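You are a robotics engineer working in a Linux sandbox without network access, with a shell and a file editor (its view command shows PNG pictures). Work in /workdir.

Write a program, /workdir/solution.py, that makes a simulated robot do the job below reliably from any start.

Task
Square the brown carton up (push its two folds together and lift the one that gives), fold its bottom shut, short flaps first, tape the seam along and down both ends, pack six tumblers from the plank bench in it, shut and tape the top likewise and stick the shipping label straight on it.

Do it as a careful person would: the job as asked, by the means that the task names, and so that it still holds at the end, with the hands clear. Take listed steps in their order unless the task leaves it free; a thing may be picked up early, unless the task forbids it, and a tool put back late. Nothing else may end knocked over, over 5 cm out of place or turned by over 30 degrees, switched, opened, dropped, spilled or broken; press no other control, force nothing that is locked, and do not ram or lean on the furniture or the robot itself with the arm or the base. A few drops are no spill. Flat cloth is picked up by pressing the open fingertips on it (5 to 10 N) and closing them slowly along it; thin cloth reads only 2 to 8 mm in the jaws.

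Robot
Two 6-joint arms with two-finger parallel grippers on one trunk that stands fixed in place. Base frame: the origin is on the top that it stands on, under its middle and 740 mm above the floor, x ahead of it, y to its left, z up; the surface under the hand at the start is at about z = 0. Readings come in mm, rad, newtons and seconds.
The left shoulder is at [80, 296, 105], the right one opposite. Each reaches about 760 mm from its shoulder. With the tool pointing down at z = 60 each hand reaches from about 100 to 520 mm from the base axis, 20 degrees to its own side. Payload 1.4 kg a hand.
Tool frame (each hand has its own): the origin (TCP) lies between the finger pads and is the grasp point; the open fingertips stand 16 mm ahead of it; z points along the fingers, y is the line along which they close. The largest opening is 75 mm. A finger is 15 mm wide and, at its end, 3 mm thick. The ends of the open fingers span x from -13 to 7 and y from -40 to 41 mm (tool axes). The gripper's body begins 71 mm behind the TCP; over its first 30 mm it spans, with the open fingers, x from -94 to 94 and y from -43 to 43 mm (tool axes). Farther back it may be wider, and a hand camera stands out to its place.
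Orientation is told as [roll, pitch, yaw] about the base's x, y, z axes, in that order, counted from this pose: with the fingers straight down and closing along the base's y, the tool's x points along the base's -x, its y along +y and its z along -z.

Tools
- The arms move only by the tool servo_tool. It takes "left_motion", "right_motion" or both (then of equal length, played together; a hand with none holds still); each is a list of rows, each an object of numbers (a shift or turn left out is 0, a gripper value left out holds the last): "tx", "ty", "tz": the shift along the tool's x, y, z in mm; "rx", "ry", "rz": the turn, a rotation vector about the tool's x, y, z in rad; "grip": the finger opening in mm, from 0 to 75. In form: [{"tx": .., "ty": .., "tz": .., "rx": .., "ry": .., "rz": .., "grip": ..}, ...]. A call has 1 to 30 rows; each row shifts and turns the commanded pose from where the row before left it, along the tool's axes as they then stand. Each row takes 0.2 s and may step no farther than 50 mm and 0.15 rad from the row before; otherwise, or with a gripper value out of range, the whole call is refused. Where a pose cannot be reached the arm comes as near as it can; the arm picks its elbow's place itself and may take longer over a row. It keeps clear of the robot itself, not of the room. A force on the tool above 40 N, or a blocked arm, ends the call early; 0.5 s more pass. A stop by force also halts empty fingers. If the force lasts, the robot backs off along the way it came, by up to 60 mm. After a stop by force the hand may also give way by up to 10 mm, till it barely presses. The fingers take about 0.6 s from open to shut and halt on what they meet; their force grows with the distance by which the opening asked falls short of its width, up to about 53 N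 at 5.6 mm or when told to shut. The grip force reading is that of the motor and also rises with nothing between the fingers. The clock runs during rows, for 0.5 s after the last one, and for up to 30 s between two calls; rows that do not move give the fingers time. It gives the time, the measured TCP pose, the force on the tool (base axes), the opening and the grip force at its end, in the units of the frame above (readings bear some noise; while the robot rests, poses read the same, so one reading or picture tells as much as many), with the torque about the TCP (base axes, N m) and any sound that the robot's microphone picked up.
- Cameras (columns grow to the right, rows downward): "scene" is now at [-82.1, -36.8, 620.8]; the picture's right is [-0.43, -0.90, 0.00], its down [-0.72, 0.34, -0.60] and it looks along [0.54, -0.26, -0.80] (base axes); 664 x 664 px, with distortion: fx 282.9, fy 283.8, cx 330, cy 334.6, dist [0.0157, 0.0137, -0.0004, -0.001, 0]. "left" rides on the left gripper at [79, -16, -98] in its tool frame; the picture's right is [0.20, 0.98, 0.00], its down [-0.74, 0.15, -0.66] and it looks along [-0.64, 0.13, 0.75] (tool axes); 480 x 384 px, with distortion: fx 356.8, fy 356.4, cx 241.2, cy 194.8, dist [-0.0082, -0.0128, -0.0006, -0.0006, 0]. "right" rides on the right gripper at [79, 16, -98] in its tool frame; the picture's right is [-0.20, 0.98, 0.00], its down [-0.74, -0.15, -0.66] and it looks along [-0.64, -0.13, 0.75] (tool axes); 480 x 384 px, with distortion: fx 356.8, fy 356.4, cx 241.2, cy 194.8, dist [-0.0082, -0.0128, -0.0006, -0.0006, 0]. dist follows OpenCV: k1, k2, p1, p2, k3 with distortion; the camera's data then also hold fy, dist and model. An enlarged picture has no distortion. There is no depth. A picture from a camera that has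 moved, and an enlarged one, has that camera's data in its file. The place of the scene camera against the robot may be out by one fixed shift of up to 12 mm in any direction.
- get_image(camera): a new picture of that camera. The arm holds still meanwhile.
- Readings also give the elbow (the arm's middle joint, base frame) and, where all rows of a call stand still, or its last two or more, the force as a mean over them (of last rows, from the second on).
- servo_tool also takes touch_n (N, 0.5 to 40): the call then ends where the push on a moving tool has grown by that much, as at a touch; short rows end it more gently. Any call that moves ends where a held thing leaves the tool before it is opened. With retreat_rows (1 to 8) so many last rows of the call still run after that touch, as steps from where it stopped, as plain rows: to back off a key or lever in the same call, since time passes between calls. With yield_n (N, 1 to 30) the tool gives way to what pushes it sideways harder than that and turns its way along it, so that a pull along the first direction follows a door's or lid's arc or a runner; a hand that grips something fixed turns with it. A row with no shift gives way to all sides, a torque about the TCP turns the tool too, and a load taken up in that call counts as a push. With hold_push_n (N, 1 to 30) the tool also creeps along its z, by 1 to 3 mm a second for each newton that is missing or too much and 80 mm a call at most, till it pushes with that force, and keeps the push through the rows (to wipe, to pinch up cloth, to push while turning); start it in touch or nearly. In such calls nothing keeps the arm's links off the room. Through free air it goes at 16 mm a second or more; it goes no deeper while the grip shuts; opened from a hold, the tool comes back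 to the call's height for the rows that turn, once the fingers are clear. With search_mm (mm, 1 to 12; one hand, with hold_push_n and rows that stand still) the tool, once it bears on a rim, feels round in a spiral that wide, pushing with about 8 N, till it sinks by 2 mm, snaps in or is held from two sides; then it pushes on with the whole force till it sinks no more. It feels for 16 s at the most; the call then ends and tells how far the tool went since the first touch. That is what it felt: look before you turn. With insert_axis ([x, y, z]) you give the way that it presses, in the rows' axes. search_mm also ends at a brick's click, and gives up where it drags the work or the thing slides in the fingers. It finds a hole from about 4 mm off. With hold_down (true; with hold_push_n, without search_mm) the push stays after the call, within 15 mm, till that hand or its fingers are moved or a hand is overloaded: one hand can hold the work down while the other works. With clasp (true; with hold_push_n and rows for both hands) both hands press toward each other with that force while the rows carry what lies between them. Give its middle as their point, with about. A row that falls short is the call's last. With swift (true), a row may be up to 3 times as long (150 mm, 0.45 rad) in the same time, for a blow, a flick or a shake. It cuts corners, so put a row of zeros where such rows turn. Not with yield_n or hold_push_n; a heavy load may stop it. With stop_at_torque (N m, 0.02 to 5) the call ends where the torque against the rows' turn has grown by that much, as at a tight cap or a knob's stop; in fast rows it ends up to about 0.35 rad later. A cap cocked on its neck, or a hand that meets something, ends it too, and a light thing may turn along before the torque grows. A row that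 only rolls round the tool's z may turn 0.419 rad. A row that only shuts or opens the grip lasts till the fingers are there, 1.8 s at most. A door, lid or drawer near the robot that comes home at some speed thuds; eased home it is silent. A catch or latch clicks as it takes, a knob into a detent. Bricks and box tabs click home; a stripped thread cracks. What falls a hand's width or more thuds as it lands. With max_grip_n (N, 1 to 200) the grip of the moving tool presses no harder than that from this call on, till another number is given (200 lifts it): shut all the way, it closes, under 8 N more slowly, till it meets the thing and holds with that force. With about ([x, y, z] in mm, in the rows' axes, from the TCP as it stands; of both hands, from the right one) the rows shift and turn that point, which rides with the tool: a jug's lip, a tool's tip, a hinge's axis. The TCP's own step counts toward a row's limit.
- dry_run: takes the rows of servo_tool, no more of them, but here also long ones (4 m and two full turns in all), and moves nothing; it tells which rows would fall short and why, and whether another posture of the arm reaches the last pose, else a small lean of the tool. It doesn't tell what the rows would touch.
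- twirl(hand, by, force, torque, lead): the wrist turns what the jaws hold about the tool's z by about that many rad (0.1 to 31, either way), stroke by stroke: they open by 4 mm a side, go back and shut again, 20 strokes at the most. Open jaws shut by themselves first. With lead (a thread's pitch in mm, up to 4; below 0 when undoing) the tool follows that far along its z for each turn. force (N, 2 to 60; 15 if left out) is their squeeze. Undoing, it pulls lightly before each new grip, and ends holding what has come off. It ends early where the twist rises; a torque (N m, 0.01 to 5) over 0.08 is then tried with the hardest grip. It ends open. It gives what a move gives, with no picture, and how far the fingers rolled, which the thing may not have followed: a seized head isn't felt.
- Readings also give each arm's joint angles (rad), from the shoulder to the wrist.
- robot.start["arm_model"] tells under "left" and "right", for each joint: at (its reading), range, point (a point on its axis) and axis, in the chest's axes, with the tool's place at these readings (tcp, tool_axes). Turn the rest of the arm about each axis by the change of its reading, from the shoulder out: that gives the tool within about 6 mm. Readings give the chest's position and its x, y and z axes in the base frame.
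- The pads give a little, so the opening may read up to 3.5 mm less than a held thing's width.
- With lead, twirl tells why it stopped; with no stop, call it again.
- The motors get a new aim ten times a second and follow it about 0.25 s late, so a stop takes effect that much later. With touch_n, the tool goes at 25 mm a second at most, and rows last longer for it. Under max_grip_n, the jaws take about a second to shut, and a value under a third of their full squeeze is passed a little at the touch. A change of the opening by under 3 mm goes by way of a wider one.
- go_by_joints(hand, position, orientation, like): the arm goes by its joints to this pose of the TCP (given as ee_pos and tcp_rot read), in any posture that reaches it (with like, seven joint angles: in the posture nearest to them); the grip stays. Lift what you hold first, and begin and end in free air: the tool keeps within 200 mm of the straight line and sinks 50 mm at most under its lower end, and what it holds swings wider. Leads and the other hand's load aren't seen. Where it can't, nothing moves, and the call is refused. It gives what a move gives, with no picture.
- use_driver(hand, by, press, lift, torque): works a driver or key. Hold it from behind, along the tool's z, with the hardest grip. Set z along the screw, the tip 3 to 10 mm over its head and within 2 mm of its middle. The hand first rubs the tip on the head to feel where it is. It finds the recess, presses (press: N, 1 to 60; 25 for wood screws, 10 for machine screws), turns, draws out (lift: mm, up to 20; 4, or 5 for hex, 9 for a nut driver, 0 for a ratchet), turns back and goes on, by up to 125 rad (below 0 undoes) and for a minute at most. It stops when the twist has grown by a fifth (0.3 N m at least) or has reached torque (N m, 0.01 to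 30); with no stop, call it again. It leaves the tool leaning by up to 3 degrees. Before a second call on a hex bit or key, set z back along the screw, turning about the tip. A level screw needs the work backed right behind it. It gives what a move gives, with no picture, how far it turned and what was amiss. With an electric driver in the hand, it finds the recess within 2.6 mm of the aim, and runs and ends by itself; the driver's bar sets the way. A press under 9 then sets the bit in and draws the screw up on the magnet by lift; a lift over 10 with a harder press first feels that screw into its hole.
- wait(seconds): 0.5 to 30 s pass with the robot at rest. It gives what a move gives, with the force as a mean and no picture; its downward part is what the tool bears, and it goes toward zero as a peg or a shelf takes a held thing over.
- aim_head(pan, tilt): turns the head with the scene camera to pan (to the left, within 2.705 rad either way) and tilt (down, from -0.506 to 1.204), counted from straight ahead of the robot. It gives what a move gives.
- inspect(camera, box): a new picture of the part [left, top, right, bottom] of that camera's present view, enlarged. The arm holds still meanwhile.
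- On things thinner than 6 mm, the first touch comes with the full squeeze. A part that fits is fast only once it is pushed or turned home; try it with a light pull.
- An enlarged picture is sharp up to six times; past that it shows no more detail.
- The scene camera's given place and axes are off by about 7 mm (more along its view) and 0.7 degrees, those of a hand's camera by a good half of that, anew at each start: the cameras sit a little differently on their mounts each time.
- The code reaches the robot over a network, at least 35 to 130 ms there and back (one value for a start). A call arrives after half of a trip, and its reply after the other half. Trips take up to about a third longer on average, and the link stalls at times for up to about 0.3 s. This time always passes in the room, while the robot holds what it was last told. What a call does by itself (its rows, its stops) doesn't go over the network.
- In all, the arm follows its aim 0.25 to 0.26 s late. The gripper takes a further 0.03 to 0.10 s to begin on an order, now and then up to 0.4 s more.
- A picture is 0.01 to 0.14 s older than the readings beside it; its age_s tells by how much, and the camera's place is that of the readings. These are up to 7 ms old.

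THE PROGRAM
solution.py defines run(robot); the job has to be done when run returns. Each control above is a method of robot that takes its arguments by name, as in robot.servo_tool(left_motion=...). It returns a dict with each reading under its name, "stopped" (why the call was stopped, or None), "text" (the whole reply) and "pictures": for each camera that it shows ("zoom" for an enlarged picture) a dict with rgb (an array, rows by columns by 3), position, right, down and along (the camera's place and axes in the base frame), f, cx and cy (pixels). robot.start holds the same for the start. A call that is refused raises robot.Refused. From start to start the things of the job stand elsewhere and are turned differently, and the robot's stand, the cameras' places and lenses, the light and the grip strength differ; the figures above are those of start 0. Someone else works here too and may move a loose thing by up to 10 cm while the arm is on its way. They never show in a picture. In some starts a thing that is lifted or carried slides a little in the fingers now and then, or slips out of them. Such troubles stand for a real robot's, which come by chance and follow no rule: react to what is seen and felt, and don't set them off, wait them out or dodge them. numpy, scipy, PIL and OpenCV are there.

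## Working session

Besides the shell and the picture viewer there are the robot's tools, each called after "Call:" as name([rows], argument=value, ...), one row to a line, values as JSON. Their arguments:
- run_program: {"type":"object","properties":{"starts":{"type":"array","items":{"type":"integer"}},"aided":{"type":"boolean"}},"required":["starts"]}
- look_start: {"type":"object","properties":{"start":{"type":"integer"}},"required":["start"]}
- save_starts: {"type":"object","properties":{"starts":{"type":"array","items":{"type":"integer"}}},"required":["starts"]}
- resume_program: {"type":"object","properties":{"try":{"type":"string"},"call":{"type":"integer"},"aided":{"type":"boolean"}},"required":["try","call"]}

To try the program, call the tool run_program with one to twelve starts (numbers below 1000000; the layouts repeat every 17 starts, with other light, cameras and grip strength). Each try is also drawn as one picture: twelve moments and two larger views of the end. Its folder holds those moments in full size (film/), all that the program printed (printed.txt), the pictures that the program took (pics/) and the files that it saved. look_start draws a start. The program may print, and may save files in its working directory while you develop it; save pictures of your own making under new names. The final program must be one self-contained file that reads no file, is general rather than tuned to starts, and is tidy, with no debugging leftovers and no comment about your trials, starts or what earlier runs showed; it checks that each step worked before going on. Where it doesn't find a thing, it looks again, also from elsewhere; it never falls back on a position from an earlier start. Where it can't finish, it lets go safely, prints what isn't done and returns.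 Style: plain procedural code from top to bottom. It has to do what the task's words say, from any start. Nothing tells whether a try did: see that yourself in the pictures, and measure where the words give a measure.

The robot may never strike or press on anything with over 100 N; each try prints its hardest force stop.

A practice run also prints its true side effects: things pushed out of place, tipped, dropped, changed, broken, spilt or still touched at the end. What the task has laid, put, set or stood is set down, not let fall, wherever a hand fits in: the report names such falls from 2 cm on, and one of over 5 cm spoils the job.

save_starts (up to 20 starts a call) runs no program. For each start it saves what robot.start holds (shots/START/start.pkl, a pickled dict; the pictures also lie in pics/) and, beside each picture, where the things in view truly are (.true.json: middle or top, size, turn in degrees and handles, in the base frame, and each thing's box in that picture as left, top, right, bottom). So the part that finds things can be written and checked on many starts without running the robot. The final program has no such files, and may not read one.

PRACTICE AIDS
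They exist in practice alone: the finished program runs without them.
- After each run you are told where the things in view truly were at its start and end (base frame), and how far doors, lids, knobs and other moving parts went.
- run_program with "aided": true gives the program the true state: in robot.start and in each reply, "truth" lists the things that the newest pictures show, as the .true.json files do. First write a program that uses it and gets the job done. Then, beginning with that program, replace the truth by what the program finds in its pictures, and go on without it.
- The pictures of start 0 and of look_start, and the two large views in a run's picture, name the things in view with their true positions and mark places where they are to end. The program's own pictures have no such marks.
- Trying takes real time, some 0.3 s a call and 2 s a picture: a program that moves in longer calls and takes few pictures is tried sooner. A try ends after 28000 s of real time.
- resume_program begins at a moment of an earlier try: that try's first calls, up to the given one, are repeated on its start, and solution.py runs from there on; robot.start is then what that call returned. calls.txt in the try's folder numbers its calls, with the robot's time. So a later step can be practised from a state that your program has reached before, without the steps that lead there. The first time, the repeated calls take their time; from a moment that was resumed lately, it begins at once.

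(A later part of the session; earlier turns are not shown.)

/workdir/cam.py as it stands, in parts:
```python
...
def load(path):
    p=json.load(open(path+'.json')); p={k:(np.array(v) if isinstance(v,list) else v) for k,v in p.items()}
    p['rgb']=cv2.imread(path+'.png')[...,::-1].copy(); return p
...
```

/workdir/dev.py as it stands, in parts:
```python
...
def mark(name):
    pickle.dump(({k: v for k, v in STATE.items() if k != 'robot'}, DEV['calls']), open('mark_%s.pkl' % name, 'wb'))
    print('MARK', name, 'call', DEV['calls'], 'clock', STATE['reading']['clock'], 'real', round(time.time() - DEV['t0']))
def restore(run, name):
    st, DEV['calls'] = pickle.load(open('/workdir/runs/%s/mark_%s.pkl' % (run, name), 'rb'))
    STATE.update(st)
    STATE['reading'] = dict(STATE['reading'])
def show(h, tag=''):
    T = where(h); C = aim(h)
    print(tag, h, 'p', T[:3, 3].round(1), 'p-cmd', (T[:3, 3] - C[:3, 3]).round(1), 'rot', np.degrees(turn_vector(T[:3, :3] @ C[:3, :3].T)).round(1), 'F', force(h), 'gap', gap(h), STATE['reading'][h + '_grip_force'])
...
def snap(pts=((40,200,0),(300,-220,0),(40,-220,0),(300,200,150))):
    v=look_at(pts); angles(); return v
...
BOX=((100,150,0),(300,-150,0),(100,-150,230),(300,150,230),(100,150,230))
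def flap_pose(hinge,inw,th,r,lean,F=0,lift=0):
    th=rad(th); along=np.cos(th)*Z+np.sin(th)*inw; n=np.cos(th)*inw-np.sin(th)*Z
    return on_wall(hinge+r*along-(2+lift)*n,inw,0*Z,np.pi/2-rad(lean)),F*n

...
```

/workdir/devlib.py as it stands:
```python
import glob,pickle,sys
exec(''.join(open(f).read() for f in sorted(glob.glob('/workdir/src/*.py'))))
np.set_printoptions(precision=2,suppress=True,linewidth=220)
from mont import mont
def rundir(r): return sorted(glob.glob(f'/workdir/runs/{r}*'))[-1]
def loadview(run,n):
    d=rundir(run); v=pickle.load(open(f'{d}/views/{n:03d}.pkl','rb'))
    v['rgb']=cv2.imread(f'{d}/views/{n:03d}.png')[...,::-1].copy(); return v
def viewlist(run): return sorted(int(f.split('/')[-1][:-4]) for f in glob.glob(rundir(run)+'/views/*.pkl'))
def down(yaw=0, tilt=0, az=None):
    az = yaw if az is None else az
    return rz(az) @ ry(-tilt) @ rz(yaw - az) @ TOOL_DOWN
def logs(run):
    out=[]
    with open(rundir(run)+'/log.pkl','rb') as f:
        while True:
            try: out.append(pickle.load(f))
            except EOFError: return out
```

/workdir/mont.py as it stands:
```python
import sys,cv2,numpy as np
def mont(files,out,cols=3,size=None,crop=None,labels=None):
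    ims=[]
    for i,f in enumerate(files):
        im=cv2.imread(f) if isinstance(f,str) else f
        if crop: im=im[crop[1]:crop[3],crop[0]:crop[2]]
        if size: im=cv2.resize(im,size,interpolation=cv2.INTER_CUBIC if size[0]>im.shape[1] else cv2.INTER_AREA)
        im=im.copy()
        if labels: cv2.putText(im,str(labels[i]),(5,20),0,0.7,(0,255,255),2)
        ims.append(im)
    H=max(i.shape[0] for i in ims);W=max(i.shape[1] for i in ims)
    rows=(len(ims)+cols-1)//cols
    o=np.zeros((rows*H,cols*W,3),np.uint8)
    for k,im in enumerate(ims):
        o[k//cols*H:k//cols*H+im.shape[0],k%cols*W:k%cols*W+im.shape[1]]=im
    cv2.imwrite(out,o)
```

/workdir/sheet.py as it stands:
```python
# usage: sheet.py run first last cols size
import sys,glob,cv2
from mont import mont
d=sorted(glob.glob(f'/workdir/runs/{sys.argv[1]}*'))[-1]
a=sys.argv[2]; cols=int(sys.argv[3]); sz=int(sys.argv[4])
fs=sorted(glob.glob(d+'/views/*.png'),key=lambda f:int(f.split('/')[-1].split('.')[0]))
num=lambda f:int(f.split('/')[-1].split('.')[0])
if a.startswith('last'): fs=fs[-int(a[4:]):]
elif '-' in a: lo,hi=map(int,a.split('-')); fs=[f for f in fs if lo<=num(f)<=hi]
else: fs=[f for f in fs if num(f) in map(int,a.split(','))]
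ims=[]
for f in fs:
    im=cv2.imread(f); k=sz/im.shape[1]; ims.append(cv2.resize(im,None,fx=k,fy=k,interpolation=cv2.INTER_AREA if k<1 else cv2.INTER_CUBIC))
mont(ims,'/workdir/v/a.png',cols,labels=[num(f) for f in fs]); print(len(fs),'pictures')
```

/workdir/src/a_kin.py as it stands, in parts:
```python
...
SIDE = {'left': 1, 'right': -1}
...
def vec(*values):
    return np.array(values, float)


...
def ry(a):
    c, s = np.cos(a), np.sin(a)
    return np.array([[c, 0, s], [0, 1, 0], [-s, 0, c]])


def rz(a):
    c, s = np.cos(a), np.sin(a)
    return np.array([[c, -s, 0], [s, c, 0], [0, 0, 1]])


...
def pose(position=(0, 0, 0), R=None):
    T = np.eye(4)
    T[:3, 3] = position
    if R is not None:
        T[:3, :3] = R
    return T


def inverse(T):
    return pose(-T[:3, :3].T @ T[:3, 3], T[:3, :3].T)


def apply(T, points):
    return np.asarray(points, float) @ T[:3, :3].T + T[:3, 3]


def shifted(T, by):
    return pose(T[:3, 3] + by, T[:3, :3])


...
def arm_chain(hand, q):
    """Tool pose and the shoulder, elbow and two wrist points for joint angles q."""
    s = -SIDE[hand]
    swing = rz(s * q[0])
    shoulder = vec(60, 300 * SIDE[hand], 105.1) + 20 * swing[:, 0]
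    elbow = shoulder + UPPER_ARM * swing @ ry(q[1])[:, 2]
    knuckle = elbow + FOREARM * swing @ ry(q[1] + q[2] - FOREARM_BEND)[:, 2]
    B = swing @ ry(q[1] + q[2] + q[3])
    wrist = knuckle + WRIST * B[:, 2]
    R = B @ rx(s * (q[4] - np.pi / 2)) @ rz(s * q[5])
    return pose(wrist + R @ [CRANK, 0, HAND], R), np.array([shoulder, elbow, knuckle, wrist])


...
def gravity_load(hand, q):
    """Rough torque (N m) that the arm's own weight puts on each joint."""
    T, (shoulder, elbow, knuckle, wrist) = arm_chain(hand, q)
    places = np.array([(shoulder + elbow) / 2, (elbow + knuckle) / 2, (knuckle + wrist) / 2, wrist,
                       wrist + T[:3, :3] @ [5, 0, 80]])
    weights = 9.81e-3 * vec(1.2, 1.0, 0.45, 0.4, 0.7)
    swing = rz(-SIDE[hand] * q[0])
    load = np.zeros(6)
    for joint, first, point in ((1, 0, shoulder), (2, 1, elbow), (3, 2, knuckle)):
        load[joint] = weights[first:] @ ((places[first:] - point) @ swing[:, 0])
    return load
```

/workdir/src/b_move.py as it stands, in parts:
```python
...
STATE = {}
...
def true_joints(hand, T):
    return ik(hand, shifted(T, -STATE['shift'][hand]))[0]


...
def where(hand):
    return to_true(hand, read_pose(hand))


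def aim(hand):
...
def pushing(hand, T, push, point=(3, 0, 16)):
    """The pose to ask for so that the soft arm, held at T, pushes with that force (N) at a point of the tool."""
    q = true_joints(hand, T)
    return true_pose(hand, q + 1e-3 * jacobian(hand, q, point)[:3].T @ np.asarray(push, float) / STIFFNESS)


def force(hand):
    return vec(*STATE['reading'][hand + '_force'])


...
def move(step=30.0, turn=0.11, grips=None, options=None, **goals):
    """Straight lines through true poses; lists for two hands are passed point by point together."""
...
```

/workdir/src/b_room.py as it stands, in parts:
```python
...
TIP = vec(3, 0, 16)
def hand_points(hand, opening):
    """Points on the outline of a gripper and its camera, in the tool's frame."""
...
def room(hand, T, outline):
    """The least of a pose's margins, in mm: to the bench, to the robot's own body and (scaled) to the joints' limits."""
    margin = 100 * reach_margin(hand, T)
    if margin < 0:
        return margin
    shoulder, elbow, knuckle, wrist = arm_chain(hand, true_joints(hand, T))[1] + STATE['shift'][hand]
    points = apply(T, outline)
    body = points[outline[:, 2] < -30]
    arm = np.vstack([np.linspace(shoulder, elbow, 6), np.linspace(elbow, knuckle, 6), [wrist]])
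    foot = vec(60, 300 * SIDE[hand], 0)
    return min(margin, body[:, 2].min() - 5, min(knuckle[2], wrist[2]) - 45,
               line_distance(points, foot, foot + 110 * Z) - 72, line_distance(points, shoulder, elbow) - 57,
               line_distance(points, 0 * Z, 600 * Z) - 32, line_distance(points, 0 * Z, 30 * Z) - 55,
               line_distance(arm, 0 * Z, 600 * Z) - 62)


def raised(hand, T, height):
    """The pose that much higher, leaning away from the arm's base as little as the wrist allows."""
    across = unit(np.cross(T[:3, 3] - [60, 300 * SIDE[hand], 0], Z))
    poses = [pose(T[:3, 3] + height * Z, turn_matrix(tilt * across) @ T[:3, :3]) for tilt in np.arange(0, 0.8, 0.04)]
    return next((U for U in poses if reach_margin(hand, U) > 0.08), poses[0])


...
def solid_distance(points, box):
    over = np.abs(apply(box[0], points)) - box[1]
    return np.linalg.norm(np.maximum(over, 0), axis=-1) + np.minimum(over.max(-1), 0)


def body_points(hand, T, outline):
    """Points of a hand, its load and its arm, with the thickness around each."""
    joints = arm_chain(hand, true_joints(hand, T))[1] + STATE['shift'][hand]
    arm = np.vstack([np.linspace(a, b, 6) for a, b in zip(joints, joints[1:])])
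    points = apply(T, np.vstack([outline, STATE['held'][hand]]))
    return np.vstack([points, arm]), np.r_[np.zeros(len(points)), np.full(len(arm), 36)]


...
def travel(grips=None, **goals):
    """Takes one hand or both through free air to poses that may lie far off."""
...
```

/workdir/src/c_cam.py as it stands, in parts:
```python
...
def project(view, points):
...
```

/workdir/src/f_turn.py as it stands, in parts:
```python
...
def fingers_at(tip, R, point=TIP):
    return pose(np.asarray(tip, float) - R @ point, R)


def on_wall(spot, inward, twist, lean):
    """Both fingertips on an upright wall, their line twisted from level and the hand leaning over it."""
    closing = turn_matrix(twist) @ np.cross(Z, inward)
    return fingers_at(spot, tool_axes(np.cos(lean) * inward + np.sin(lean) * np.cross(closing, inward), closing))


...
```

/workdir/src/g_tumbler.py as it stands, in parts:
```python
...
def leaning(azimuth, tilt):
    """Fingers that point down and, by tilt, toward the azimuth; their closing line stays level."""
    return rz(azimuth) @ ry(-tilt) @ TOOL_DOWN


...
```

Call:
resume_program(try="037_start2", call=296, aided=true)

```text
start 2: the program ran to its end; ended at 767 s after 87 calls; force stops 1, the hardest at 41 N; side effects: carton back top is still touched; carton front top is still touched; picture: runs/038_start2/film.png
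truly, at the start (base frame, mm): tumbler middle [269.0, 6.0, 29.0], turned -106.0 degrees; brown carton inside top [144.0, -153.0, 74.0], turned -86.0 degrees; tumbler middle [337.0, 95.0, 29.0], turned -98.0 degrees; tumbler middle [184.0, 84.0, 29.0], turned -82.0 degrees; tumbler middle [309.0, 208.0, 29.0], turned -109.0 degrees; tumbler middle [212.0, 179.0, 29.0], turned -66.0 degrees; tumbler middle [186.0, 9.0, 29.0], turned -96.0 degrees; shipping label middle [384.0, -43.0, 75.0], turned -92.0 degrees; brown carton back top flap middle [275.0, -283.0, 11.0], turned to 0.0 degrees (shut 90.0, open 0.0); carton leaflet middle [591.0, -367.0, 133.0], turned -81.0 degrees; brown carton back wall middle [194.0, -289.0, 11.0], turned to 178.0 degrees (shut 90.0, open 0.0); brown carton front top flap middle [264.0, -143.0, 2.0], turned to 0.0 degrees (shut 90.0, open 0.0); brown carton left top flap middle [258.0, -114.0, 8.0], turned to 0.0 degrees (shut 90.0, open 0.0); label feeder middle [417.0, -45.0, 38.0], turned -92.0 degrees; red tape gun middle [173.0, -487.0, 29.0], turned 15.0 degrees; brown carton left wall middle [181.0, -120.0, 8.0], turned to 2.0 degrees (shut 90.0, open 0.0)
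truly, at the end (base frame, mm): brown carton middle [155.0, 63.0, 49.0], turned 0.0 degrees; tumbler middle [403.0, 362.0, 29.0], turned -66.0 degrees; brown carton inside top [155.0, -9.0, 10.0], turned 0.0 degrees; tumbler middle [86.0, -39.0, 39.0], turned 160.0 degrees; tumbler middle [232.0, -44.0, 39.0], turned -90.0 degrees; tumbler middle [154.0, 31.0, 33.0], turned -54.0 degrees; tumbler middle [82.0, 35.0, 38.0], turned 131.0 degrees; tumbler middle [230.0, 28.0, 38.0], turned -83.0 degrees; shipping label middle [384.0, -43.0, 75.0], turned -92.0 degrees; brown carton front top flap middle [155.0, 63.0, 130.0], turned to 1.9 degrees (shut 90.0, open 0.0); brown carton back top flap middle [155.0, -78.0, 132.0], turned to 1.5 degrees (shut 90.0, open 0.0); brown carton back wall middle [155.0, -80.0, 51.0], turned to 90.2 degrees (shut 90.0, open 0.0); brown carton right top flap middle [251.0, -8.0, 127.0], turned to 8.6 degrees (shut 90.0, open 0.0); brown carton right wall middle [257.0, -9.0, 50.0], turned to 89.8 degrees (shut 90.0, open 0.0); brown carton back bottom flap middle [155.0, -45.0, 4.0], turned to 89.4 degrees (shut 90.0, open 0.0); brown carton front bottom flap middle [155.0, 27.0, 2.0], turned to 88.2 degrees (shut 90.0, open 0.0)
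truly, parts that move: brown carton back top flap turns from 90 (shut) to 0 (open) degrees: 0 at the start, 0 to 2.9 on the way, 1.5 at the end; brown carton back wall turns from 90 (shut) to 0 (open) degrees: 178 at the start, 90.2 to 178 on the way, 90.2 at the end; brown carton front top flap turns from 90 (shut) to 0 (open) degrees: 0 at the start, 0 to 2.8 on the way, 1.9 at the end; brown carton left top flap turns from 90 (shut) to 0 (open) degrees: 0 at the start, 0 to 1.3 on the way, 1.3 at the end; brown carton left wall turns from 90 (shut) to 0 (open) degrees: 2 at the start, 2 to 89.8 on the way, 89.8 at the end; brown carton right top flap turns from 90 (shut) to 0 (open) degrees: -0.2 at the start, -0.2 to 23.4 on the way, 8.6 at the end; brown carton right wall turns from 90 (shut) to 0 (open) degrees: 89.8 at the start, 89.8 to 89.8 on the way, 89.8 at the end; brown carton right bottom flap turns from 90 (shut) to 0 (open) degrees: 89.7 at the start, 89.6 to 89.7 on the way, 89.6 at the end
.2  0.2  0.2] F [-3.7 -2.  -0.7] gap 0.0 43.9
[[378.0, 433.0, 29.0], [189.0, 143.0, 29.0], [273.0, -41.0, 40.0], [195.0, 34.0, 33.0], [123.0, 39.0, 37.0], [271.0, 32.0, 38.0]]
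grasp 18.744602290502957 15.530442683628593 10.775547697475263
True
 right p [159.4 -43.   60.6] p-cmd [3.1 0.3 4. ] rot [-0.   0.   0.1] F [-0.5  0.5  1.2] gap 45.8 11.3
   C=([197,66,50.0],-1,90) Fb=87.8 I=([196,-6,10.0],-1,None) K=90.2 Kb=89.7 Kt=1.4 L=89.8 Lb=89.6 Lt=1.3
 right p [152.8 -42.3  57.4] p-cmd [4.5 0.9 1.4] rot [ 0.1 -0.3  0.3] F [1.  0.6 0.8] gap 0.0 43.9
[[403.0, 362.0, 29.0], [127.0, -35.0, 40.0], [272.0, -40.0, 40.0], [195.0, 34.0, 33.0], [123.0, 39.0, 37.0], [271.0, 32.0, 38.0]]
grasp 19.4419140010027 15.530442683628593 10.775547697475263
False
 right p [196.7 -43.1  58.2] p-cmd [2.4 0.9 3.5] rot [ 0.2 -0.4  0.3] F [0.4 0.9 0.5] gap 0.1 6.1
   C=([197,67,47.0],-1,88) Fb=87.8 I=([196,-6,11.0],-1,None) K=90.2 Kb=89.6 Kt=1.4 Lb=89.6 R=89.8 Rb=89.6
   C=([197,67,47.0],-1,88) Ft=0.8 I=([196,-6,11.0],-1,None) Kt=1.4 Rt=-0.2
[[403.0, 362.0, 29.0], [127.0, -35.0, 40.0], [272.0, -40.0, 40.0], [195.0, 34.0, 33.0], [123.0, 39.0, 37.0], [271.0, 32.0, 38.0]]
MARK packed call 366 clock 727.4 real 217
 left p [257.2  20.   92.8] p-cmd [ 4.7 -2.5 11.6] rot [-1.4 -1.4  0.3] F [0.5 0.  9.6] gap 0.1 20.3
   C=([154,66,49.0],-1,89) Fb=87.8 Ft=0.8 I=([153,-6,10.0],-1,None) K=90.2 Kt=0.1 R=89.8 Rb=89.6 Rt=23.4
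   C=([155,65,47.0],-2,88) Ft=0.8 I=([153,-8,10.0],-2,None) Kt=0.1 Rt=8.6
 right p [140.5 -36.   86.2] p-cmd [4.  0.4 3.8] rot [ 0.  -0.5  0.1] F [ 0.7 -0.5  1.3] gap 0.0 26.9
   C=([155,65,47.0],-2,88) Fb=87.9 I=([153,-8,10.0],-2,None) K=90.2 Kb=89.5 Kt=0.1 L=89.8 Lb=89.6 Lt=1.3
   C=([155,65,47.0],-2,88) Ft=0.7 I=([153,-8,10.0],-2,None) Kt=0.1 Rt=8.6
MARK short call 378 clock 759.2 real 253
   C=([155,64,49.0],-1,89) Fb=87.9 Ft=2.8 I=([155,-8,10.0],-1,None) K=90.2 Kb=89.4 Kt=2.9 R=89.8 Rt=8.6
 left p [195.8  80.1 133.9] p-cmd [  8.5  34.4 -18.2] rot [ 8.  -0.7  4.4] F [ 2.  12.9  3. ] gap 0.1 19.6
   STOP ['stopped in row 6 (left hand): the force on the tool passed its limit at 41 N (the readings are from after the stop); the commanded pose is now the mea']
   C=([155,63,49.0],0,89) Fb=88.2 Ft=1.8 I=([155,-9,10.0],0,None) K=90.2 Kb=89.4 Kt=1.5 R=89.8 Rt=8.6
 left p [196.7  88.4 133. ] p-cmd [0. 0. 0.] rot [0. 0. 0.] F [-2.2  0.1  3. ] gap 0.1 0.0
 right p [196.2 -97.8 128. ] p-cmd [0. 0. 0.] rot [0. 0. 0.] F [-0.4 -1.3  0.5] gap 0.0 26.6
MARK end call 383 clock 766.8 real 265
```

```bash
cd /workdir; python3 sheet.py 038 last8 4 380
```

```text
8 pictures
```

View /workdir/v/a.png

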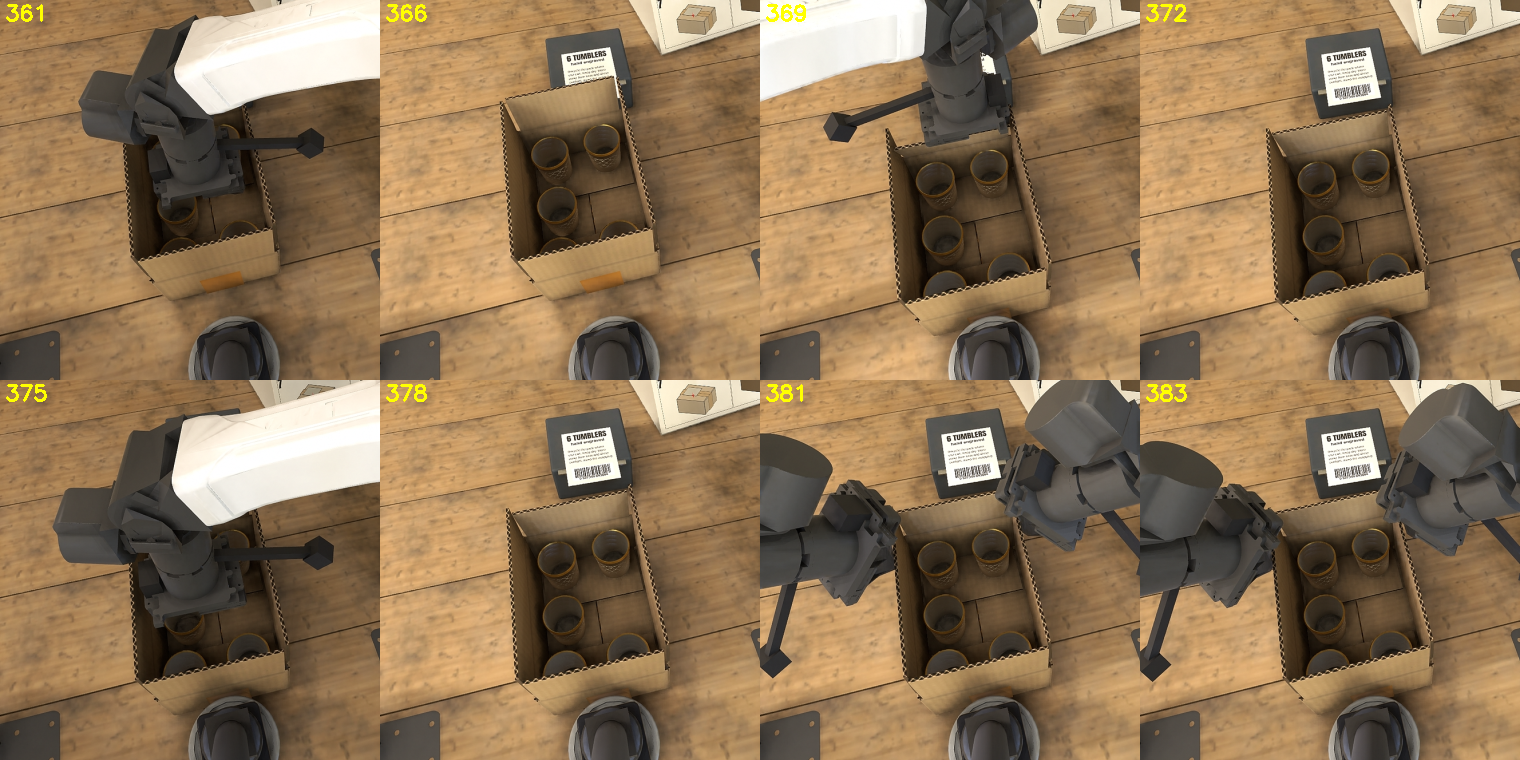

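```bash
cd /workdir
cat > t.py <<'E'
from devlib import *
STATE.update(sag=np.zeros(6), load={h:(0,None) for h in SIDE}, offset={h:np.zeros(6) for h in SIDE}, shift={h:np.zeros(3) for h in SIDE},held={h:np.zeros((0,3)) for h in SIDE},solids={})
def dense(hand,g):
    P=hand_points(hand,g); ex=[]
    for s in (1,-1):
        prof=[(16,2,-4),(0,4.5,-19),(-15,7,-35),(-28,12,-48),(-42,18,-62),(-50,22,-77),(-58,27,-92),(-70,27,-92)]
        ex+=[(x,s*min(g/2+th,56),z) for z,th,x0 in prof for x in np.linspace(x0,7,6)]
        ex+=[(x,s*43,z) for z in (-75,-95) for x in np.linspace(-92,5,6)]
    return np.vstack([P,ex])
rad=np.radians
PL=dense('left',75); PR=dense('right',0)
for C in (pose((195,-5,0)),pose((200,-68,0))):
  flaps=[(inverse(C@pose((0,72*s,84))),vec(104,2,84)) for s in (1,-1)]+[(inverse(C@pose((0,0,44))),vec(104,74,44))]
  for end in (-1,1):
    TL=C@fingers_at((0,25,93),leaning(-np.pi/2,0.35)); L=body_points('left',TL,PL)
    res=[]
    for y in (-45,-25,0):
      for az in range(-20,200,20):
        for t in (0.3,0.5,0.7,0.9):
          for roll in np.arange(-1.6,1.7,0.4):
            R=leaning(rad(az),t)@rz(roll); m=30; parts=[]
            for x,z in ((107,141),(72,93)):
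                T=C@fingers_at((end*x,y,z),R); r=room('right',T,PR)
                if r<5: m=-99; break
                W,th=body_points('right',T,PR); up=np.r_[PR[:,2]<5,np.ones(18,bool)]
                f=min((solid_distance(W,b)-th)[up].min() for b in flaps)
                o=(cdist(W,L[0])-th[:,None]-L[1]).min() if x<100 else 99
                m=min(m,r,f,o); parts+=[r,f,o]
            if m>0: res.append((round(m),y,az,t,round(roll,1),np.round(parts)))
    res.sort(key=lambda r:-r[0]); print(C[:2,3],end); [print('  ',*r) for r in res[:6]]
E
python3 t.py
```

```text
[195.  -5.] -1
   5 -25 80 0.3 -0.0 [17. 30. 99. 51. 12.  5.]
   5 -25 120 0.3 0.4 [21. 33. 99. 48. 18.  5.]
   5 -25 120 0.3 0.8 [31. 29. 99. 47. 10.  5.]
   5 -25 140 0.5 0.8 [31. 30. 99. 44. 14.  5.]
   5 0 100 0.3 -0.0 [11. 44. 99. 45. 15.  5.]
   4 -25 40 0.3 0.4 [17. 30. 99. 14.  4.  4.]
[195.  -5.] 1
   13 0 120 0.7 0.8 [16. 43. 99. 45. 13. 16.]
   13 0 120 0.7 1.2 [15. 42. 99. 45. 13. 14.]
   11 0 120 0.9 1.2 [19. 37. 99. 50. 11. 29.]
   10 0 120 0.9 0.8 [20. 34. 99. 50. 10. 27.]
   7 0 120 0.5 1.2 [ 9. 46. 99. 38. 16.  7.]
   5 -45 -20 0.3 -0.4 [13. 21. 99. 33.  5.  6.]
[200. -68.] -1
   12 0 20 0.9 -0.0 [17. 55. 99. 33. 12. 12.]
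   11 0 60 0.9 -1.2 [17. 37. 99. 22. 11. 29.]
   9 -45 20 0.5 -1.6 [12. 21. 99. 19.  9. 21.]
   9 -25 20 0.9 -0.4 [12. 37. 99. 39.  9. 20.]
   8 -25 40 0.7 -1.2 [12. 32. 99.  8. 11. 31.]
   7 -25 40 0.9 -1.6 [12. 32. 99.  7. 10. 49.]
[200. -68.] 1
   7 0 120 0.5 1.2 [ 7. 46. 99. 34. 16.  7.]
   7 0 120 0.7 0.8 [ 7. 43. 99. 35. 13. 16.]
   7 0 120 0.7 1.2 [ 7. 42. 99. 34. 13. 14.]
   6 -25 120 0.3 0.8 [ 6. 34. 99. 31. 14.  6.]
   5 -45 -20 0.3 -0.4 [22. 21. 99. 40.  5.  6.]
   5 -25 0 0.3 -0.4 [29. 36. 99. 47. 12.  5.]
```

```bash
cd /workdir; cat > e.py <<'E'
def experiment():
    restore('038_start2','packed')
    C=pose((196,-6,0),rz(rad(-1)))
    def onflap(hinge,inw,th,r,lift):
        th=rad(th); n=np.cos(th)*inw-np.sin(th)*Z
        return hinge+r*(np.cos(th)*Z+np.sin(th)*inw)-(2+lift)*n, C[:3,:3]@n
    RL=leaning(-np.pi/2,0.35); RR=leaning(rad(120),0.8)@rz(1.0)
    F1=vec(3,37.5,16) if (RL@Y)[0]<0 else vec(3,-37.5,16)
    def L(th,r,F=0,lift=0):
        p,n=onflap(vec(-102,25,91),X,th,r,lift); return pushing('left',C@fingers_at(p,RL,F1),F*n,F1 if th<85 else TIP)
    def R(th,r,F=0,lift=0):
        p,n=onflap(vec(102,0,91),-X,th,r,lift); return pushing('right',C@fingers_at(p,RR),F*n)
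    travel({'left':75,'right':0},left=raised('left',L(0,50,0,15),50),right=raised('right',R(0,50,0,15),50))
    def go(ls,rs):
        move(step=10,left=[L(*a) for a in ls],right=[R(*a) for a in rs]); snap(BOX)
    go([(0,50,0,15),(0,50,0,5),(15,50,1.5),(30,52,3),(40,54,3),(45,56,3)],[(0,50,0,15),(0,50,0,5),(15,50,1.5),(30,46,3),(50,40,4),(75,30,6)])
    go([(45,56,3),(60,60,3),(75,63,3),(90,64.5,4)],[(92,25,7)]); show('left'); show('right')
    move(step=15,right=[R(90,25,0,10),shifted(R(90,25,0,10),vec(25,0,30)),raised('right',R(0,50,0,25),50)]); snap(BOX)
    mark('holding')
    def P(h,th,F=4,lift=0,lean=62):
        inw=-SIDE[h]*Y; T,f=flap_pose(vec(0,0,95)-72*inw,inw,th,45,lean,F,lift); return pushing(h,C@fingers_at(apply(T,TIP),rz(0.45*SIDE[h])@T[:3,:3]),C[:3,:3]@f)
    travel(right=shifted(P('right',0,0,25),30*Z))
    arc=((0,0,15),(0,0,5),(15,1.5),(30,3),(45,4),(60,4),(75,4),(90,4),(90,7))
    move(step=10,right=[P('right',*a) for a in arc]); snap(BOX); show('right')
    move(step=15,left=[L(90,64.5,0,10),L(90,64.5,0,90)]); snap(BOX)
    move(left=shifted(P('left',0,0,25),50*Z),grips={'left':0})
    move(step=10,left=[P('left',*a) for a in arc]); snap(BOX); show('left')
    move(step=15,**{h:[P(h,t,0) for t in (75,60,45,30,15)]+[P(h,0,0,15)] for h in SIDE}); snap(BOX)
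E
./b
```

```text
MARK holding call 373 clock 740.1999999999999 real 1
   call 374 right room 4 (row 7/7)
   call 375 right room 2 (row 3/20)
   call 380 left room -1 (row 6/22)
   call 382 left room -1 (row 11/11) right room 3 (row 11/11)
MARK end call 383 clock 759.5999999999999 real 1
```

```bash
cd /workdir; sed -i "s/def P(h,th,F=4,lift=0,lean=62):/def P(h,th,F=4,lift=0):\n        lean=62 if h=='right' else 52/" e.py; ./b
```

```text
MARK holding call 373 clock 740.1999999999999 real 1
   call 374 right room 4 (row 7/7)
   call 375 right room 2 (row 3/20)
   call 382 right room 3 (row 11/11)
MARK end call 383 clock 759.5999999999999 real 1
```

Call:
resume_program(try="038_start2", call=366, aided=true)

```text
start 2: the program ran to its end; ended at 760 s after 17 calls; force stops 0; side effects: carton front top is still touched; picture: runs/039_start2/film.png
truly, at the start (base frame, mm): tumbler middle [269.0, 6.0, 29.0], turned -106.0 degrees; brown carton inside top [144.0, -153.0, 74.0], turned -86.0 degrees; tumbler middle [337.0, 95.0, 29.0], turned -98.0 degrees; tumbler middle [184.0, 84.0, 29.0], turned -82.0 degrees; tumbler middle [309.0, 208.0, 29.0], turned -109.0 degrees; tumbler middle [212.0, 179.0, 29.0], turned -66.0 degrees; tumbler middle [186.0, 9.0, 29.0], turned -96.0 degrees; shipping label middle [384.0, -43.0, 75.0], turned -92.0 degrees; brown carton back top flap middle [275.0, -283.0, 11.0], turned to 0.0 degrees (shut 90.0, open 0.0); carton leaflet middle [591.0, -367.0, 133.0], turned -81.0 degrees; brown carton back wall middle [194.0, -289.0, 11.0], turned to 178.0 degrees (shut 90.0, open 0.0); brown carton front top flap middle [264.0, -143.0, 2.0], turned to 0.0 degrees (shut 90.0, open 0.0); brown carton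 left top flap middle [258.0, -114.0, 8.0], turned to 0.0 degrees (shut 90.0, open 0.0); label feeder middle [417.0, -45.0, 38.0], turned -92.0 degrees; red tape gun middle [173.0, -487.0, 29.0], turned 15.0 degrees; brown carton left wall middle [181.0, -120.0, 8.0], turned to 2.0 degrees (shut 90.0, open 0.0)
truly, at the end (base frame, mm): brown carton middle [199.0, 109.0, 47.0], turned 4.0 degrees; tumbler middle [284.0, 7.0, 40.0], turned -86.0 degrees; tumbler middle [200.0, 76.0, 33.0], turned -49.0 degrees; tumbler middle [276.0, 81.0, 38.0], turned -78.0 degrees; shipping label middle [384.0, -43.0, 75.0], turned -92.0 degrees; brown carton front top flap middle [198.0, 114.0, 129.0], turned to -2.6 degrees (shut 90.0, open 0.0); brown carton back top flap middle [209.0, -24.0, 133.0], turned to 11.9 degrees (shut 90.0, open 0.0); brown carton left top flap middle [137.0, 34.0, 101.0], turned to 75.2 degrees (shut 90.0, open 0.0); brown carton right top flap middle [305.0, 48.0, 127.0], turned to 1.5 degrees (shut 90.0, open 0.0); brown carton back wall middle [210.0, -34.0, 53.0], turned to 90.2 degrees (shut 90.0, open 0.0); brown carton left wall middle [103.0, 30.0, 50.0], turned to 89.8 degrees (shut 90.0, open 0.0); brown carton front bottom flap middle [201.0, 72.0, 2.0], turned to 87.9 degrees (shut 90.0, open 0.0); brown carton right wall middle [306.0, 45.0, 50.0], turned to 89.8 degrees (shut 90.0, open 0.0); brown carton right bottom flap middle [270.0, 41.0, 8.0], turned to 89.6 degrees (shut 90.0, open 0.0); brown carton back bottom flap middle [207.0, 0.0, 5.0], turned to 89.5 degrees (shut 90.0, open 0.0); label feeder middle [417.0, -45.0, 38.0], turned -92.0 degrees
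truly, parts that move: brown carton back top flap turns from 90 (shut) to 0 (open) degrees: 0 at the start, 0 to 32.9 on the way, 11.9 at the end; brown carton back wall turns from 90 (shut) to 0 (open) degrees: 178 at the start, 90.2 to 178 on the way, 90.2 at the end; brown carton front top flap turns from 90 (shut) to 0 (open) degrees: 0 at the start, -2.6 to 0.8 on the way, -2.6 at the end; brown carton left top flap turns from 90 (shut) to 0 (open) degrees: 0 at the start, 0 to 100.6 on the way, 75.2 at the end; brown carton left wall turns from 90 (shut) to 0 (open) degrees: 2 at the start, 2 to 89.8 on the way, 89.8 at the end; brown carton right top flap turns from 90 (shut) to 0 (open) degrees: -0.2 at the start, -0.2 to 2.8 on the way, 1.5 at the end; brown carton front bottom flap turns from 90 (shut) to 0 (open) degrees: 87.8 at the start, 87.8 to 87.9 on the way, 87.9 at the end; brown carton right bottom flap turns from 90 (shut) to 0 (open) degrees: 89.7 at the start, 89.6 to 89.7 on the way, 89.6 at the end
   C=([197,67,47.0],-1,88) Ft=0.8 I=([196,-6,10.0],-1,None) Kt=1.4 L=89.8 Lt=24.9 R=89.8 Rb=89.6 Rt=2.8
   C=([197,67,47.0],-1,88) Fb=87.8 Ft=0.8 I=([196,-6,10.0],-1,None) Kt=1.4 L=89.8 Lt=93.0 R=89.8 Rt=1.5
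 left p [176.1  26.2 105.2] p-cmd [-17.9  -2.5   4.6] rot [-0.9  4.5 -0.3] F [-1.9 -0.2  5.8] gap 75.0 0.1
 right p [303.1 -16.1 102.2] p-cmd [16.4  8.6 20.1] rot [ 3.7 -4.1 -0.5] F [ 1.5 -0.8  6.5] gap 0.0 44.2
   C=([196,67,47.0],-2,88) Fb=87.9 Ft=0.8 I=([194,-6,10.0],-2,None) Kt=1.3 L=89.8 Lb=89.6 Lt=93.7 Rt=1.5
MARK holding call 373 clock 739.5 real 135
   C=([201,91,51.0],5,91) Fb=87.9 Ft=0.8 I=([208,20,10.0],5,None) K=90.2 Kt=32.9 L=89.8 Lb=89.6 Lt=100.6
 right p [210.3 -45.7 129.2] p-cmd [35.9 27.  68.7] rot [ 12.2 -10.6  -2.6] F [ 1.1 -6.1 13.2] gap 0.0 43.3
   C=([200,108,47.0],4,88) Ft=0.7 I=([205,35,10.0],4,None) K=90.2 Kb=89.5 Kt=12.0 Lb=89.6 Lt=75.4 Rt=1.5
   C=([199,109,47.0],4,88) Fb=87.9 Ft=-1.5 I=([204,36,10.0],4,None) K=90.2 Kb=89.5 Kt=11.9 Lb=89.6 Lt=88.4
 left p [185.3  45.7  86. ] p-cmd [  4.4 -14.2  14.1] rot [-3.8 -0.9  0.4] F [ 2.1 -3.9  4.7] gap 0.1 0.2
   C=([199,109,47.0],4,88) Fb=87.9 Ft=-2.6 I=([204,36,10.0],4,None) K=90.2 Kt=11.9 L=89.8 Lt=75.2 Rt=1.5
MARK end call 383 clock 759.8 real 159
```

```bash
cd /workdir; python3 sheet.py 039 last8 4 380
```

```text
7 pictures
```

View /workdir/v/a.png

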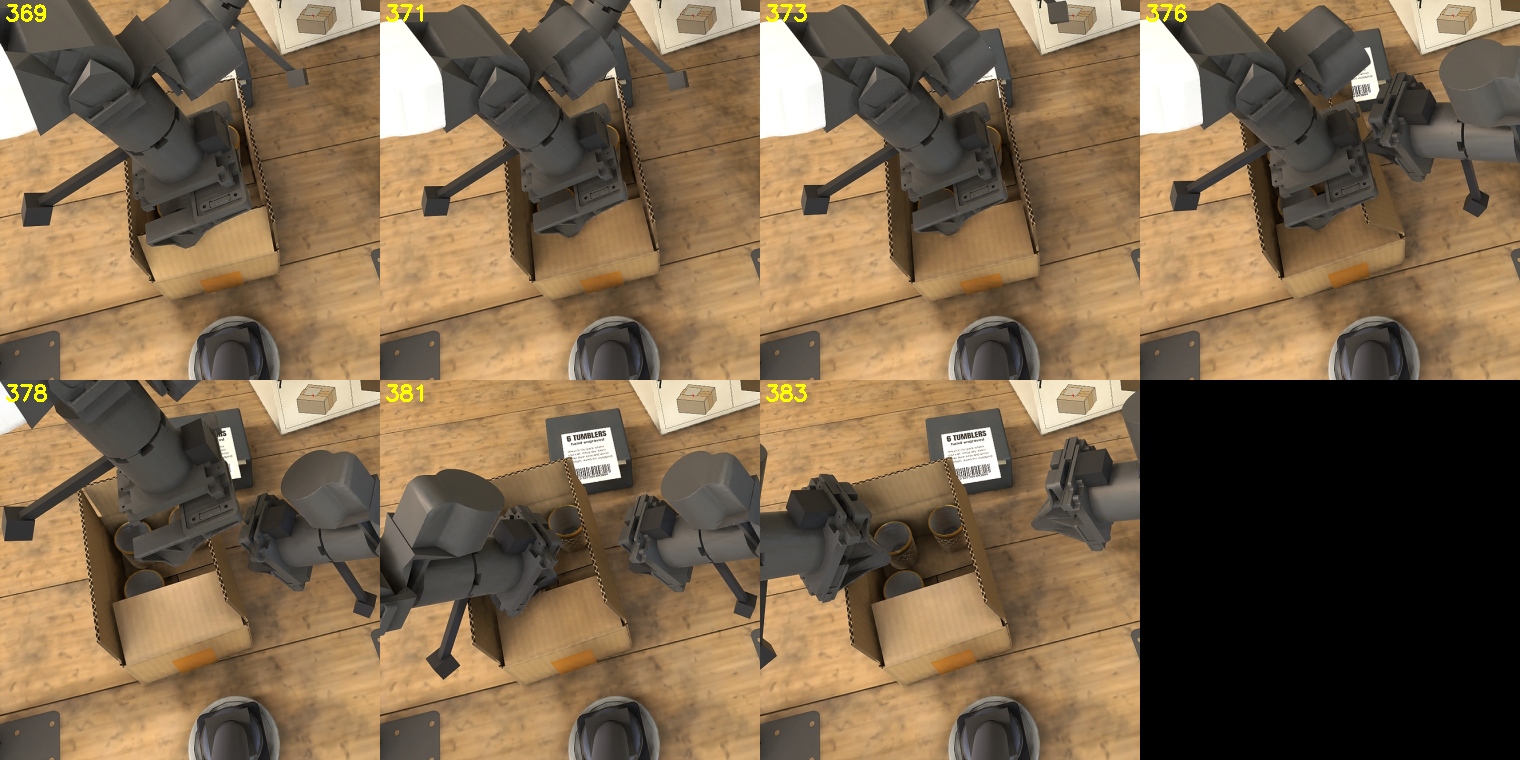

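```bash
cd /workdir; cat > t.py <<'E'
from devlib import *
ims=[]
for run,n,mk in (('037',261,'three'),('039',369,'end'),('038',381,'end')):
    st=pickle.load(open(rundir(run)+'/mark_%s.pkl'%mk,'rb'))[0]; STATE.update(st)
    v=loadview(run,n); im=v['rgb'][...,::-1].copy()
    for h in SIDE:
        T=v['hands'][h]; q=true_joints(h,T); J=arm_chain(h,q)[1]+STATE['shift'][h]
        B=rz(-SIDE[h]*q[0])@ry(q[1]+q[2]+q[3])
        for p in project(v,apply(T,hand_points(h,v['gaps'][h]))): cv2.circle(im,tuple(p.astype(int)),2,(0,255,0),-1)
        for p in project(v,J): cv2.circle(im,tuple(p.astype(int)),5,(0,0,255),-1)
        for k in (25,50,75,100):
            p=project(v,J[3]-k*B[:,0]); cv2.circle(im,tuple(p.astype(int)),4,(255,255,0),-1)
    ims.append(im)
mont(ims,'v/a.png',3)
for c,cmd,r in logs('039')[:3]:
    st=pickle.load(open(rundir('039')+'/mark_end.pkl','rb'))[0]; STATE.update(st); STATE['reading']=r; STATE['command']=cmd
    print(c,[(apply(where(h),TIP).round(),apply(aim(h),TIP).round(),force(h)) for h in SIDE])
print(leaning(np.radians(120),0.8)@rz(1.0))
E
python3 t.py
```

```text
367 [(array([115.,  18., 189.]), array([115.,  20., 191.]), array([ 1.1, -2.6,  2.8])), (array([319.,  -8., 195.]), array([316.,  -7., 191.]), array([-7.2, -2.6, -3.2]))]
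368 [(array([150.,  27., 128.]), array([181.,  21., 129.]), array([-6.3,  0.6,  4.3])), (array([296.,  -8.,  96.]), array([266., -17.,  83.]), array([5. , 1.1, 3.8]))]
370 [(array([175.,  24.,  89.]), array([194.,  27.,  84.]), array([-1.9, -0.2,  5.8])), (array([297.,  -8.,  89.]), array([280., -18.,  69.]), array([ 1.5, -0.8,  6.5]))]
[[-0.54 -0.76 -0.36]
 [-0.75  0.24  0.62]
 [-0.39  0.6  -0.7 ]]
```

View /workdir/v/a.png

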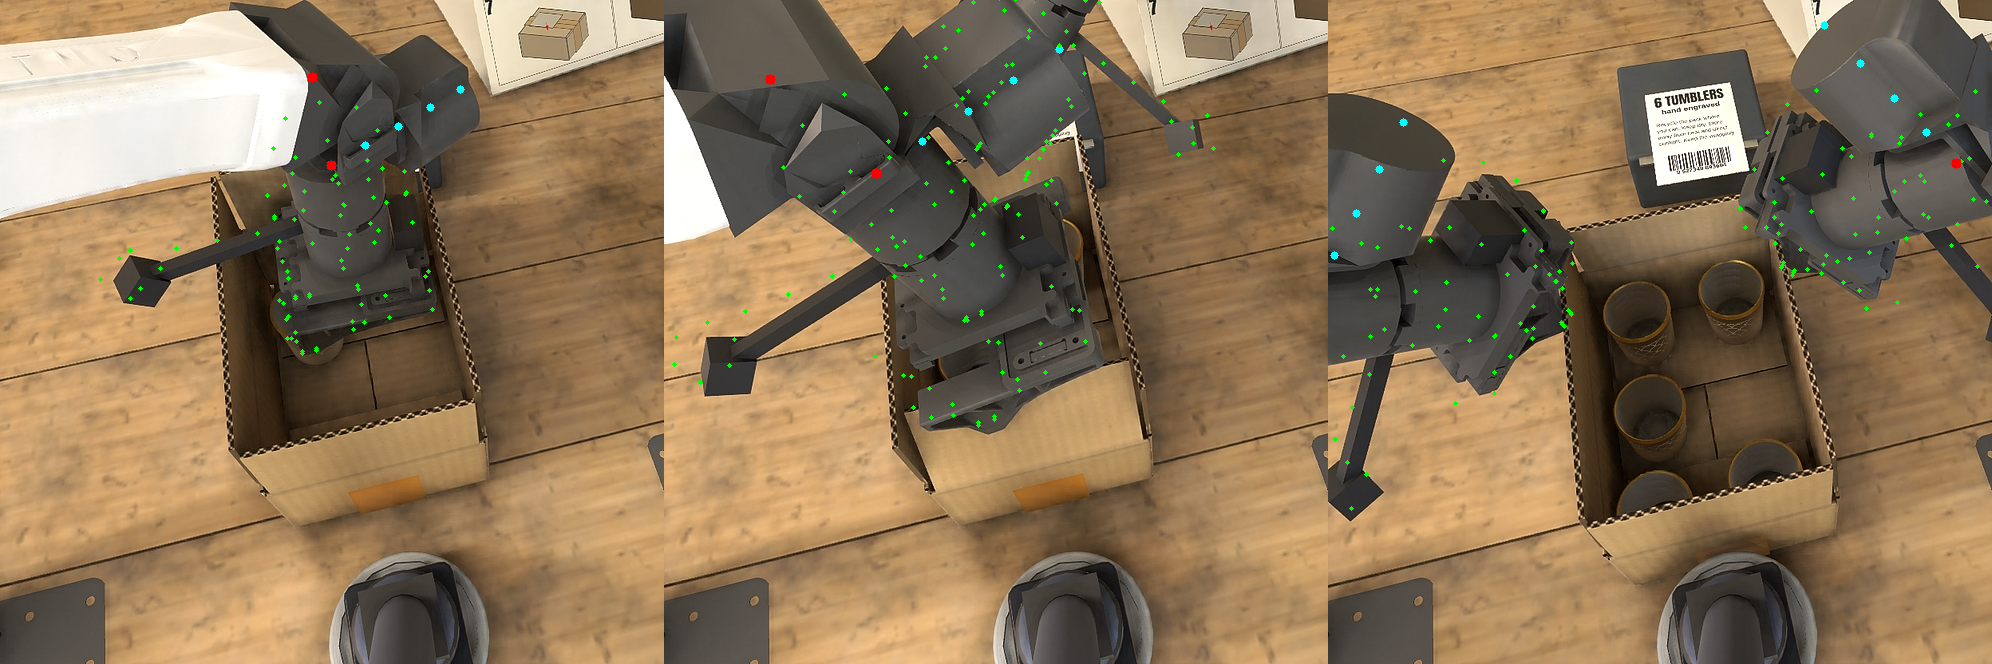

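```bash
cd /workdir; python3 - <<'E'
p='/workdir/src/a_kin.py'; s=open(p).read()
s=s.replace('''"""Tool pose and the shoulder, elbow and two wrist points for joint angles q."""''','''"""Tool pose and the shoulder, elbow, two wrist points and the wrist motor's end for joint angles q."""''')
s=s.replace("np.array([shoulder, elbow, knuckle, wrist])\n","np.array([shoulder, elbow, knuckle, wrist, wrist - 72 * B[:, 0]])\n")
s=s.replace("T, (shoulder, elbow, knuckle, wrist) = arm_chain","T, (shoulder, elbow, knuckle, wrist, _) = arm_chain")
open(p,'w').write(s)
p='/workdir/src/b_room.py'; s=open(p).read()
s=s.replace("shoulder, elbow, knuckle, wrist = arm_chain","shoulder, elbow, knuckle, wrist, motor = arm_chain").replace("[wrist]])","[wrist, motor]])").replace("min(knuckle[2], wrist[2])","min(knuckle[2], wrist[2], motor[2])")
open(p,'w').write(s)
E
cat >> devlib.py <<'E'
rad=np.radians
def blank(): STATE.update(sag=np.zeros(6), load={h:(0,None) for h in SIDE}, offset={h:np.zeros(6) for h in SIDE}, shift={h:np.zeros(3) for h in SIDE},held={h:np.zeros((0,3)) for h in SIDE},solids={})
def dense(hand,g):
    P=hand_points(hand,g); ex=[]
    for s in (1,-1):
        prof=[(16,2,-4),(0,4.5,-19),(-15,7,-35),(-28,12,-48),(-42,18,-62),(-50,22,-77),(-58,27,-92),(-70,27,-92)]
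        ex+=[(x,s*min(g/2+th,56),z) for z,th,x0 in prof for x in np.linspace(x0,7,6)]
        ex+=[(x,s*43,z) for z in (-75,-95) for x in np.linspace(-92,5,6)]
    return np.vstack([P,ex])
E
cat > t.py <<'E'
from devlib import *
blank()
ROLLER=vec(231,-34,0)
def gun_on(s,z,e):
    d=-X; e=rad(e); u=-(np.cos(e)*d+np.sin(e)*Z); w=-np.sin(e)*d+np.cos(e)*Z
    return fingers_at(s*d+z*Z,np.column_stack([u,w,np.cross(u,w)]),ROLLER)
grip=pose((25,0,-2),np.diag([1.,-1,-1])@ry(0.17))
GP=np.array([(125+54*np.cos(a),26.5+54*np.sin(a),t) for a in np.arange(8)*np.pi/4 for t in (-27,27)]+[(u,w,t) for u in (-64,0,55) for w in (-15,15) for t in (-15,15)])
out=np.vstack([hand_points('right',22),apply(inverse(grip),GP)])
def tape(C,H):
    return min(room('right',C@gun_on(s,z+H,e)@grip,out) for s,z,e in ((-135,-50,88),(-116,25,88),(-45,12,88),(0,12,65),(40,12,50),(95,12,35),(126,8,30),(126,-20,30),(116,-55,30),(116,-55,52)))
def flip(C,half,outline):
    axis=C[:3,1]; res=[]
    for h in SIDE:
        inward=-SIDE[h]*axis; o=hand_points(h,30); best=-99
        zs=[lift-(outline@ry(np.pi/2*s).T)[:,2].min() for s,lift in ((0,0),(0.45,18),(1,0))]
        for first in np.linspace(0.25,0.75,5):
            best=max(best,min(max(min(room(h,on_wall(C[:3,3]+z*Z-(half+b)*inward,inward,axis*np.pi/2*(s-first*0.82),l),o) for b in (-15,12)) for l in rad([15,26,37])) for z,s in zip(zs,(0,0.45,0.82))))
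        res.append(best)
    return min(res)
ol=np.array([(s*104,0,z) for s in (1,-1) for z in (-116,48)],float)
for yaw in (-15,0,10,20):
  print('yaw',yaw,' (tape bottom, tape top, flip2a, flip2b) for y=20,-10,-40,-70,-100')
  for x in (160,180,200,230):
    print(x,*['|%4d%4d%4d%4d'%(tape(C,164),tape(C,97),flip(C,74,ol),flip(C,74,ol@ry(np.pi/2).T)) for y in (20,-10,-40,-70,-100) for C in [pose((x,y,0),rz(rad(yaw)))]])
E
time python3 t.py
```

```text
yaw -15  (tape bottom, tape top, flip2a, flip2b) for y=20,-10,-40,-70,-100
160 | -30 -30   8   7 | -27 -27 -14 -16 | -26 -26 -42 -15 | -30 -30 -46 -46 |  -3  -3 -41 -52
180 | -19 -19  13  13 | -25 -25  -9  -8 | -30 -30 -29 -17 | -26 -26 -31 -28 |  -8  -8 -32 -32
200 | -28 -28  15  21 | -27 -27   3   3 | -30 -30 -12  -8 | -31 -31 -13  -9 | -13 -13 -12 -15
230 | -26 -26  18  25 | -26 -26  20  25 | -25 -25  15  16 | -24 -24  14  12 | -18 -18   7   8
yaw 0  (tape bottom, tape top, flip2a, flip2b) for y=20,-10,-40,-70,-100
160 | -25 -25  12  13 | -23 -23  16  17 | -18 -18   8   8 |  11  11  -1  -4 |   5   5 -17 -11
180 | -24 -24  24  27 | -24 -24  26  27 | -18 -18  16  22 |  11  11   4   9 |   6   6 -12  -6
200 | -25 -25  32  35 | -25 -25  32  35 | -18 -18  24  29 |  11  11   5  16 |   7   7  -1   1
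230 | -26 -26  32  32 | -26 -26  32  38 | -18 -18  24  29 |  11  11  12  23 |   9   6   0  12
yaw 10  (tape bottom, tape top, flip2a, flip2b) for y=20,-10,-40,-70,-100
160 | -20 -20 -20 -11 | -21 -21   2   3 |   8   8   9  21 |  -4  -4   0   6 | -53 -53 -29 -11
180 | -25 -25  -5  -3 | -17 -17  13  13 |  11  11  15  26 |  -3  -3   1  14 | -52 -52 -21 -10
200 | -30 -30  11  13 | -14 -14  24  25 |  13  13  12  22 |  -2  -2   4  17 | -52 -52 -19  -9
230 | -28 -28  30  30 |  -9  -9  25  25 |  18  12  15  22 |   0 -13   7  17 | -57 -51 -13  -2
yaw 20  (tape bottom, tape top, flip2a, flip2b) for y=20,-10,-40,-70,-100
160 | -23 -23 -20 -25 |   2   2   1   0 | -55 -55   8  17 | -51 -51  -8   3 |-117 -95 -36 -23
180 | -16 -16 -15 -19 |   3   3   5   3 | -55 -55  10  20 | -50 -50 -10   1 |-159-140 -36 -24
200 |  -9  -9 -10 -10 |   6   6  12  11 | -54 -54   6  16 | -57 -47  -8  -3 |-156-142 -37 -26
230 | -49   0   9   9 | -58   5  12  17 | -91 -54   1  17 |-143 -64  -8  -4 |-180-126 -38 -26
real	0m44.950s
user	0m43.763s
sys	0m0.272s
```

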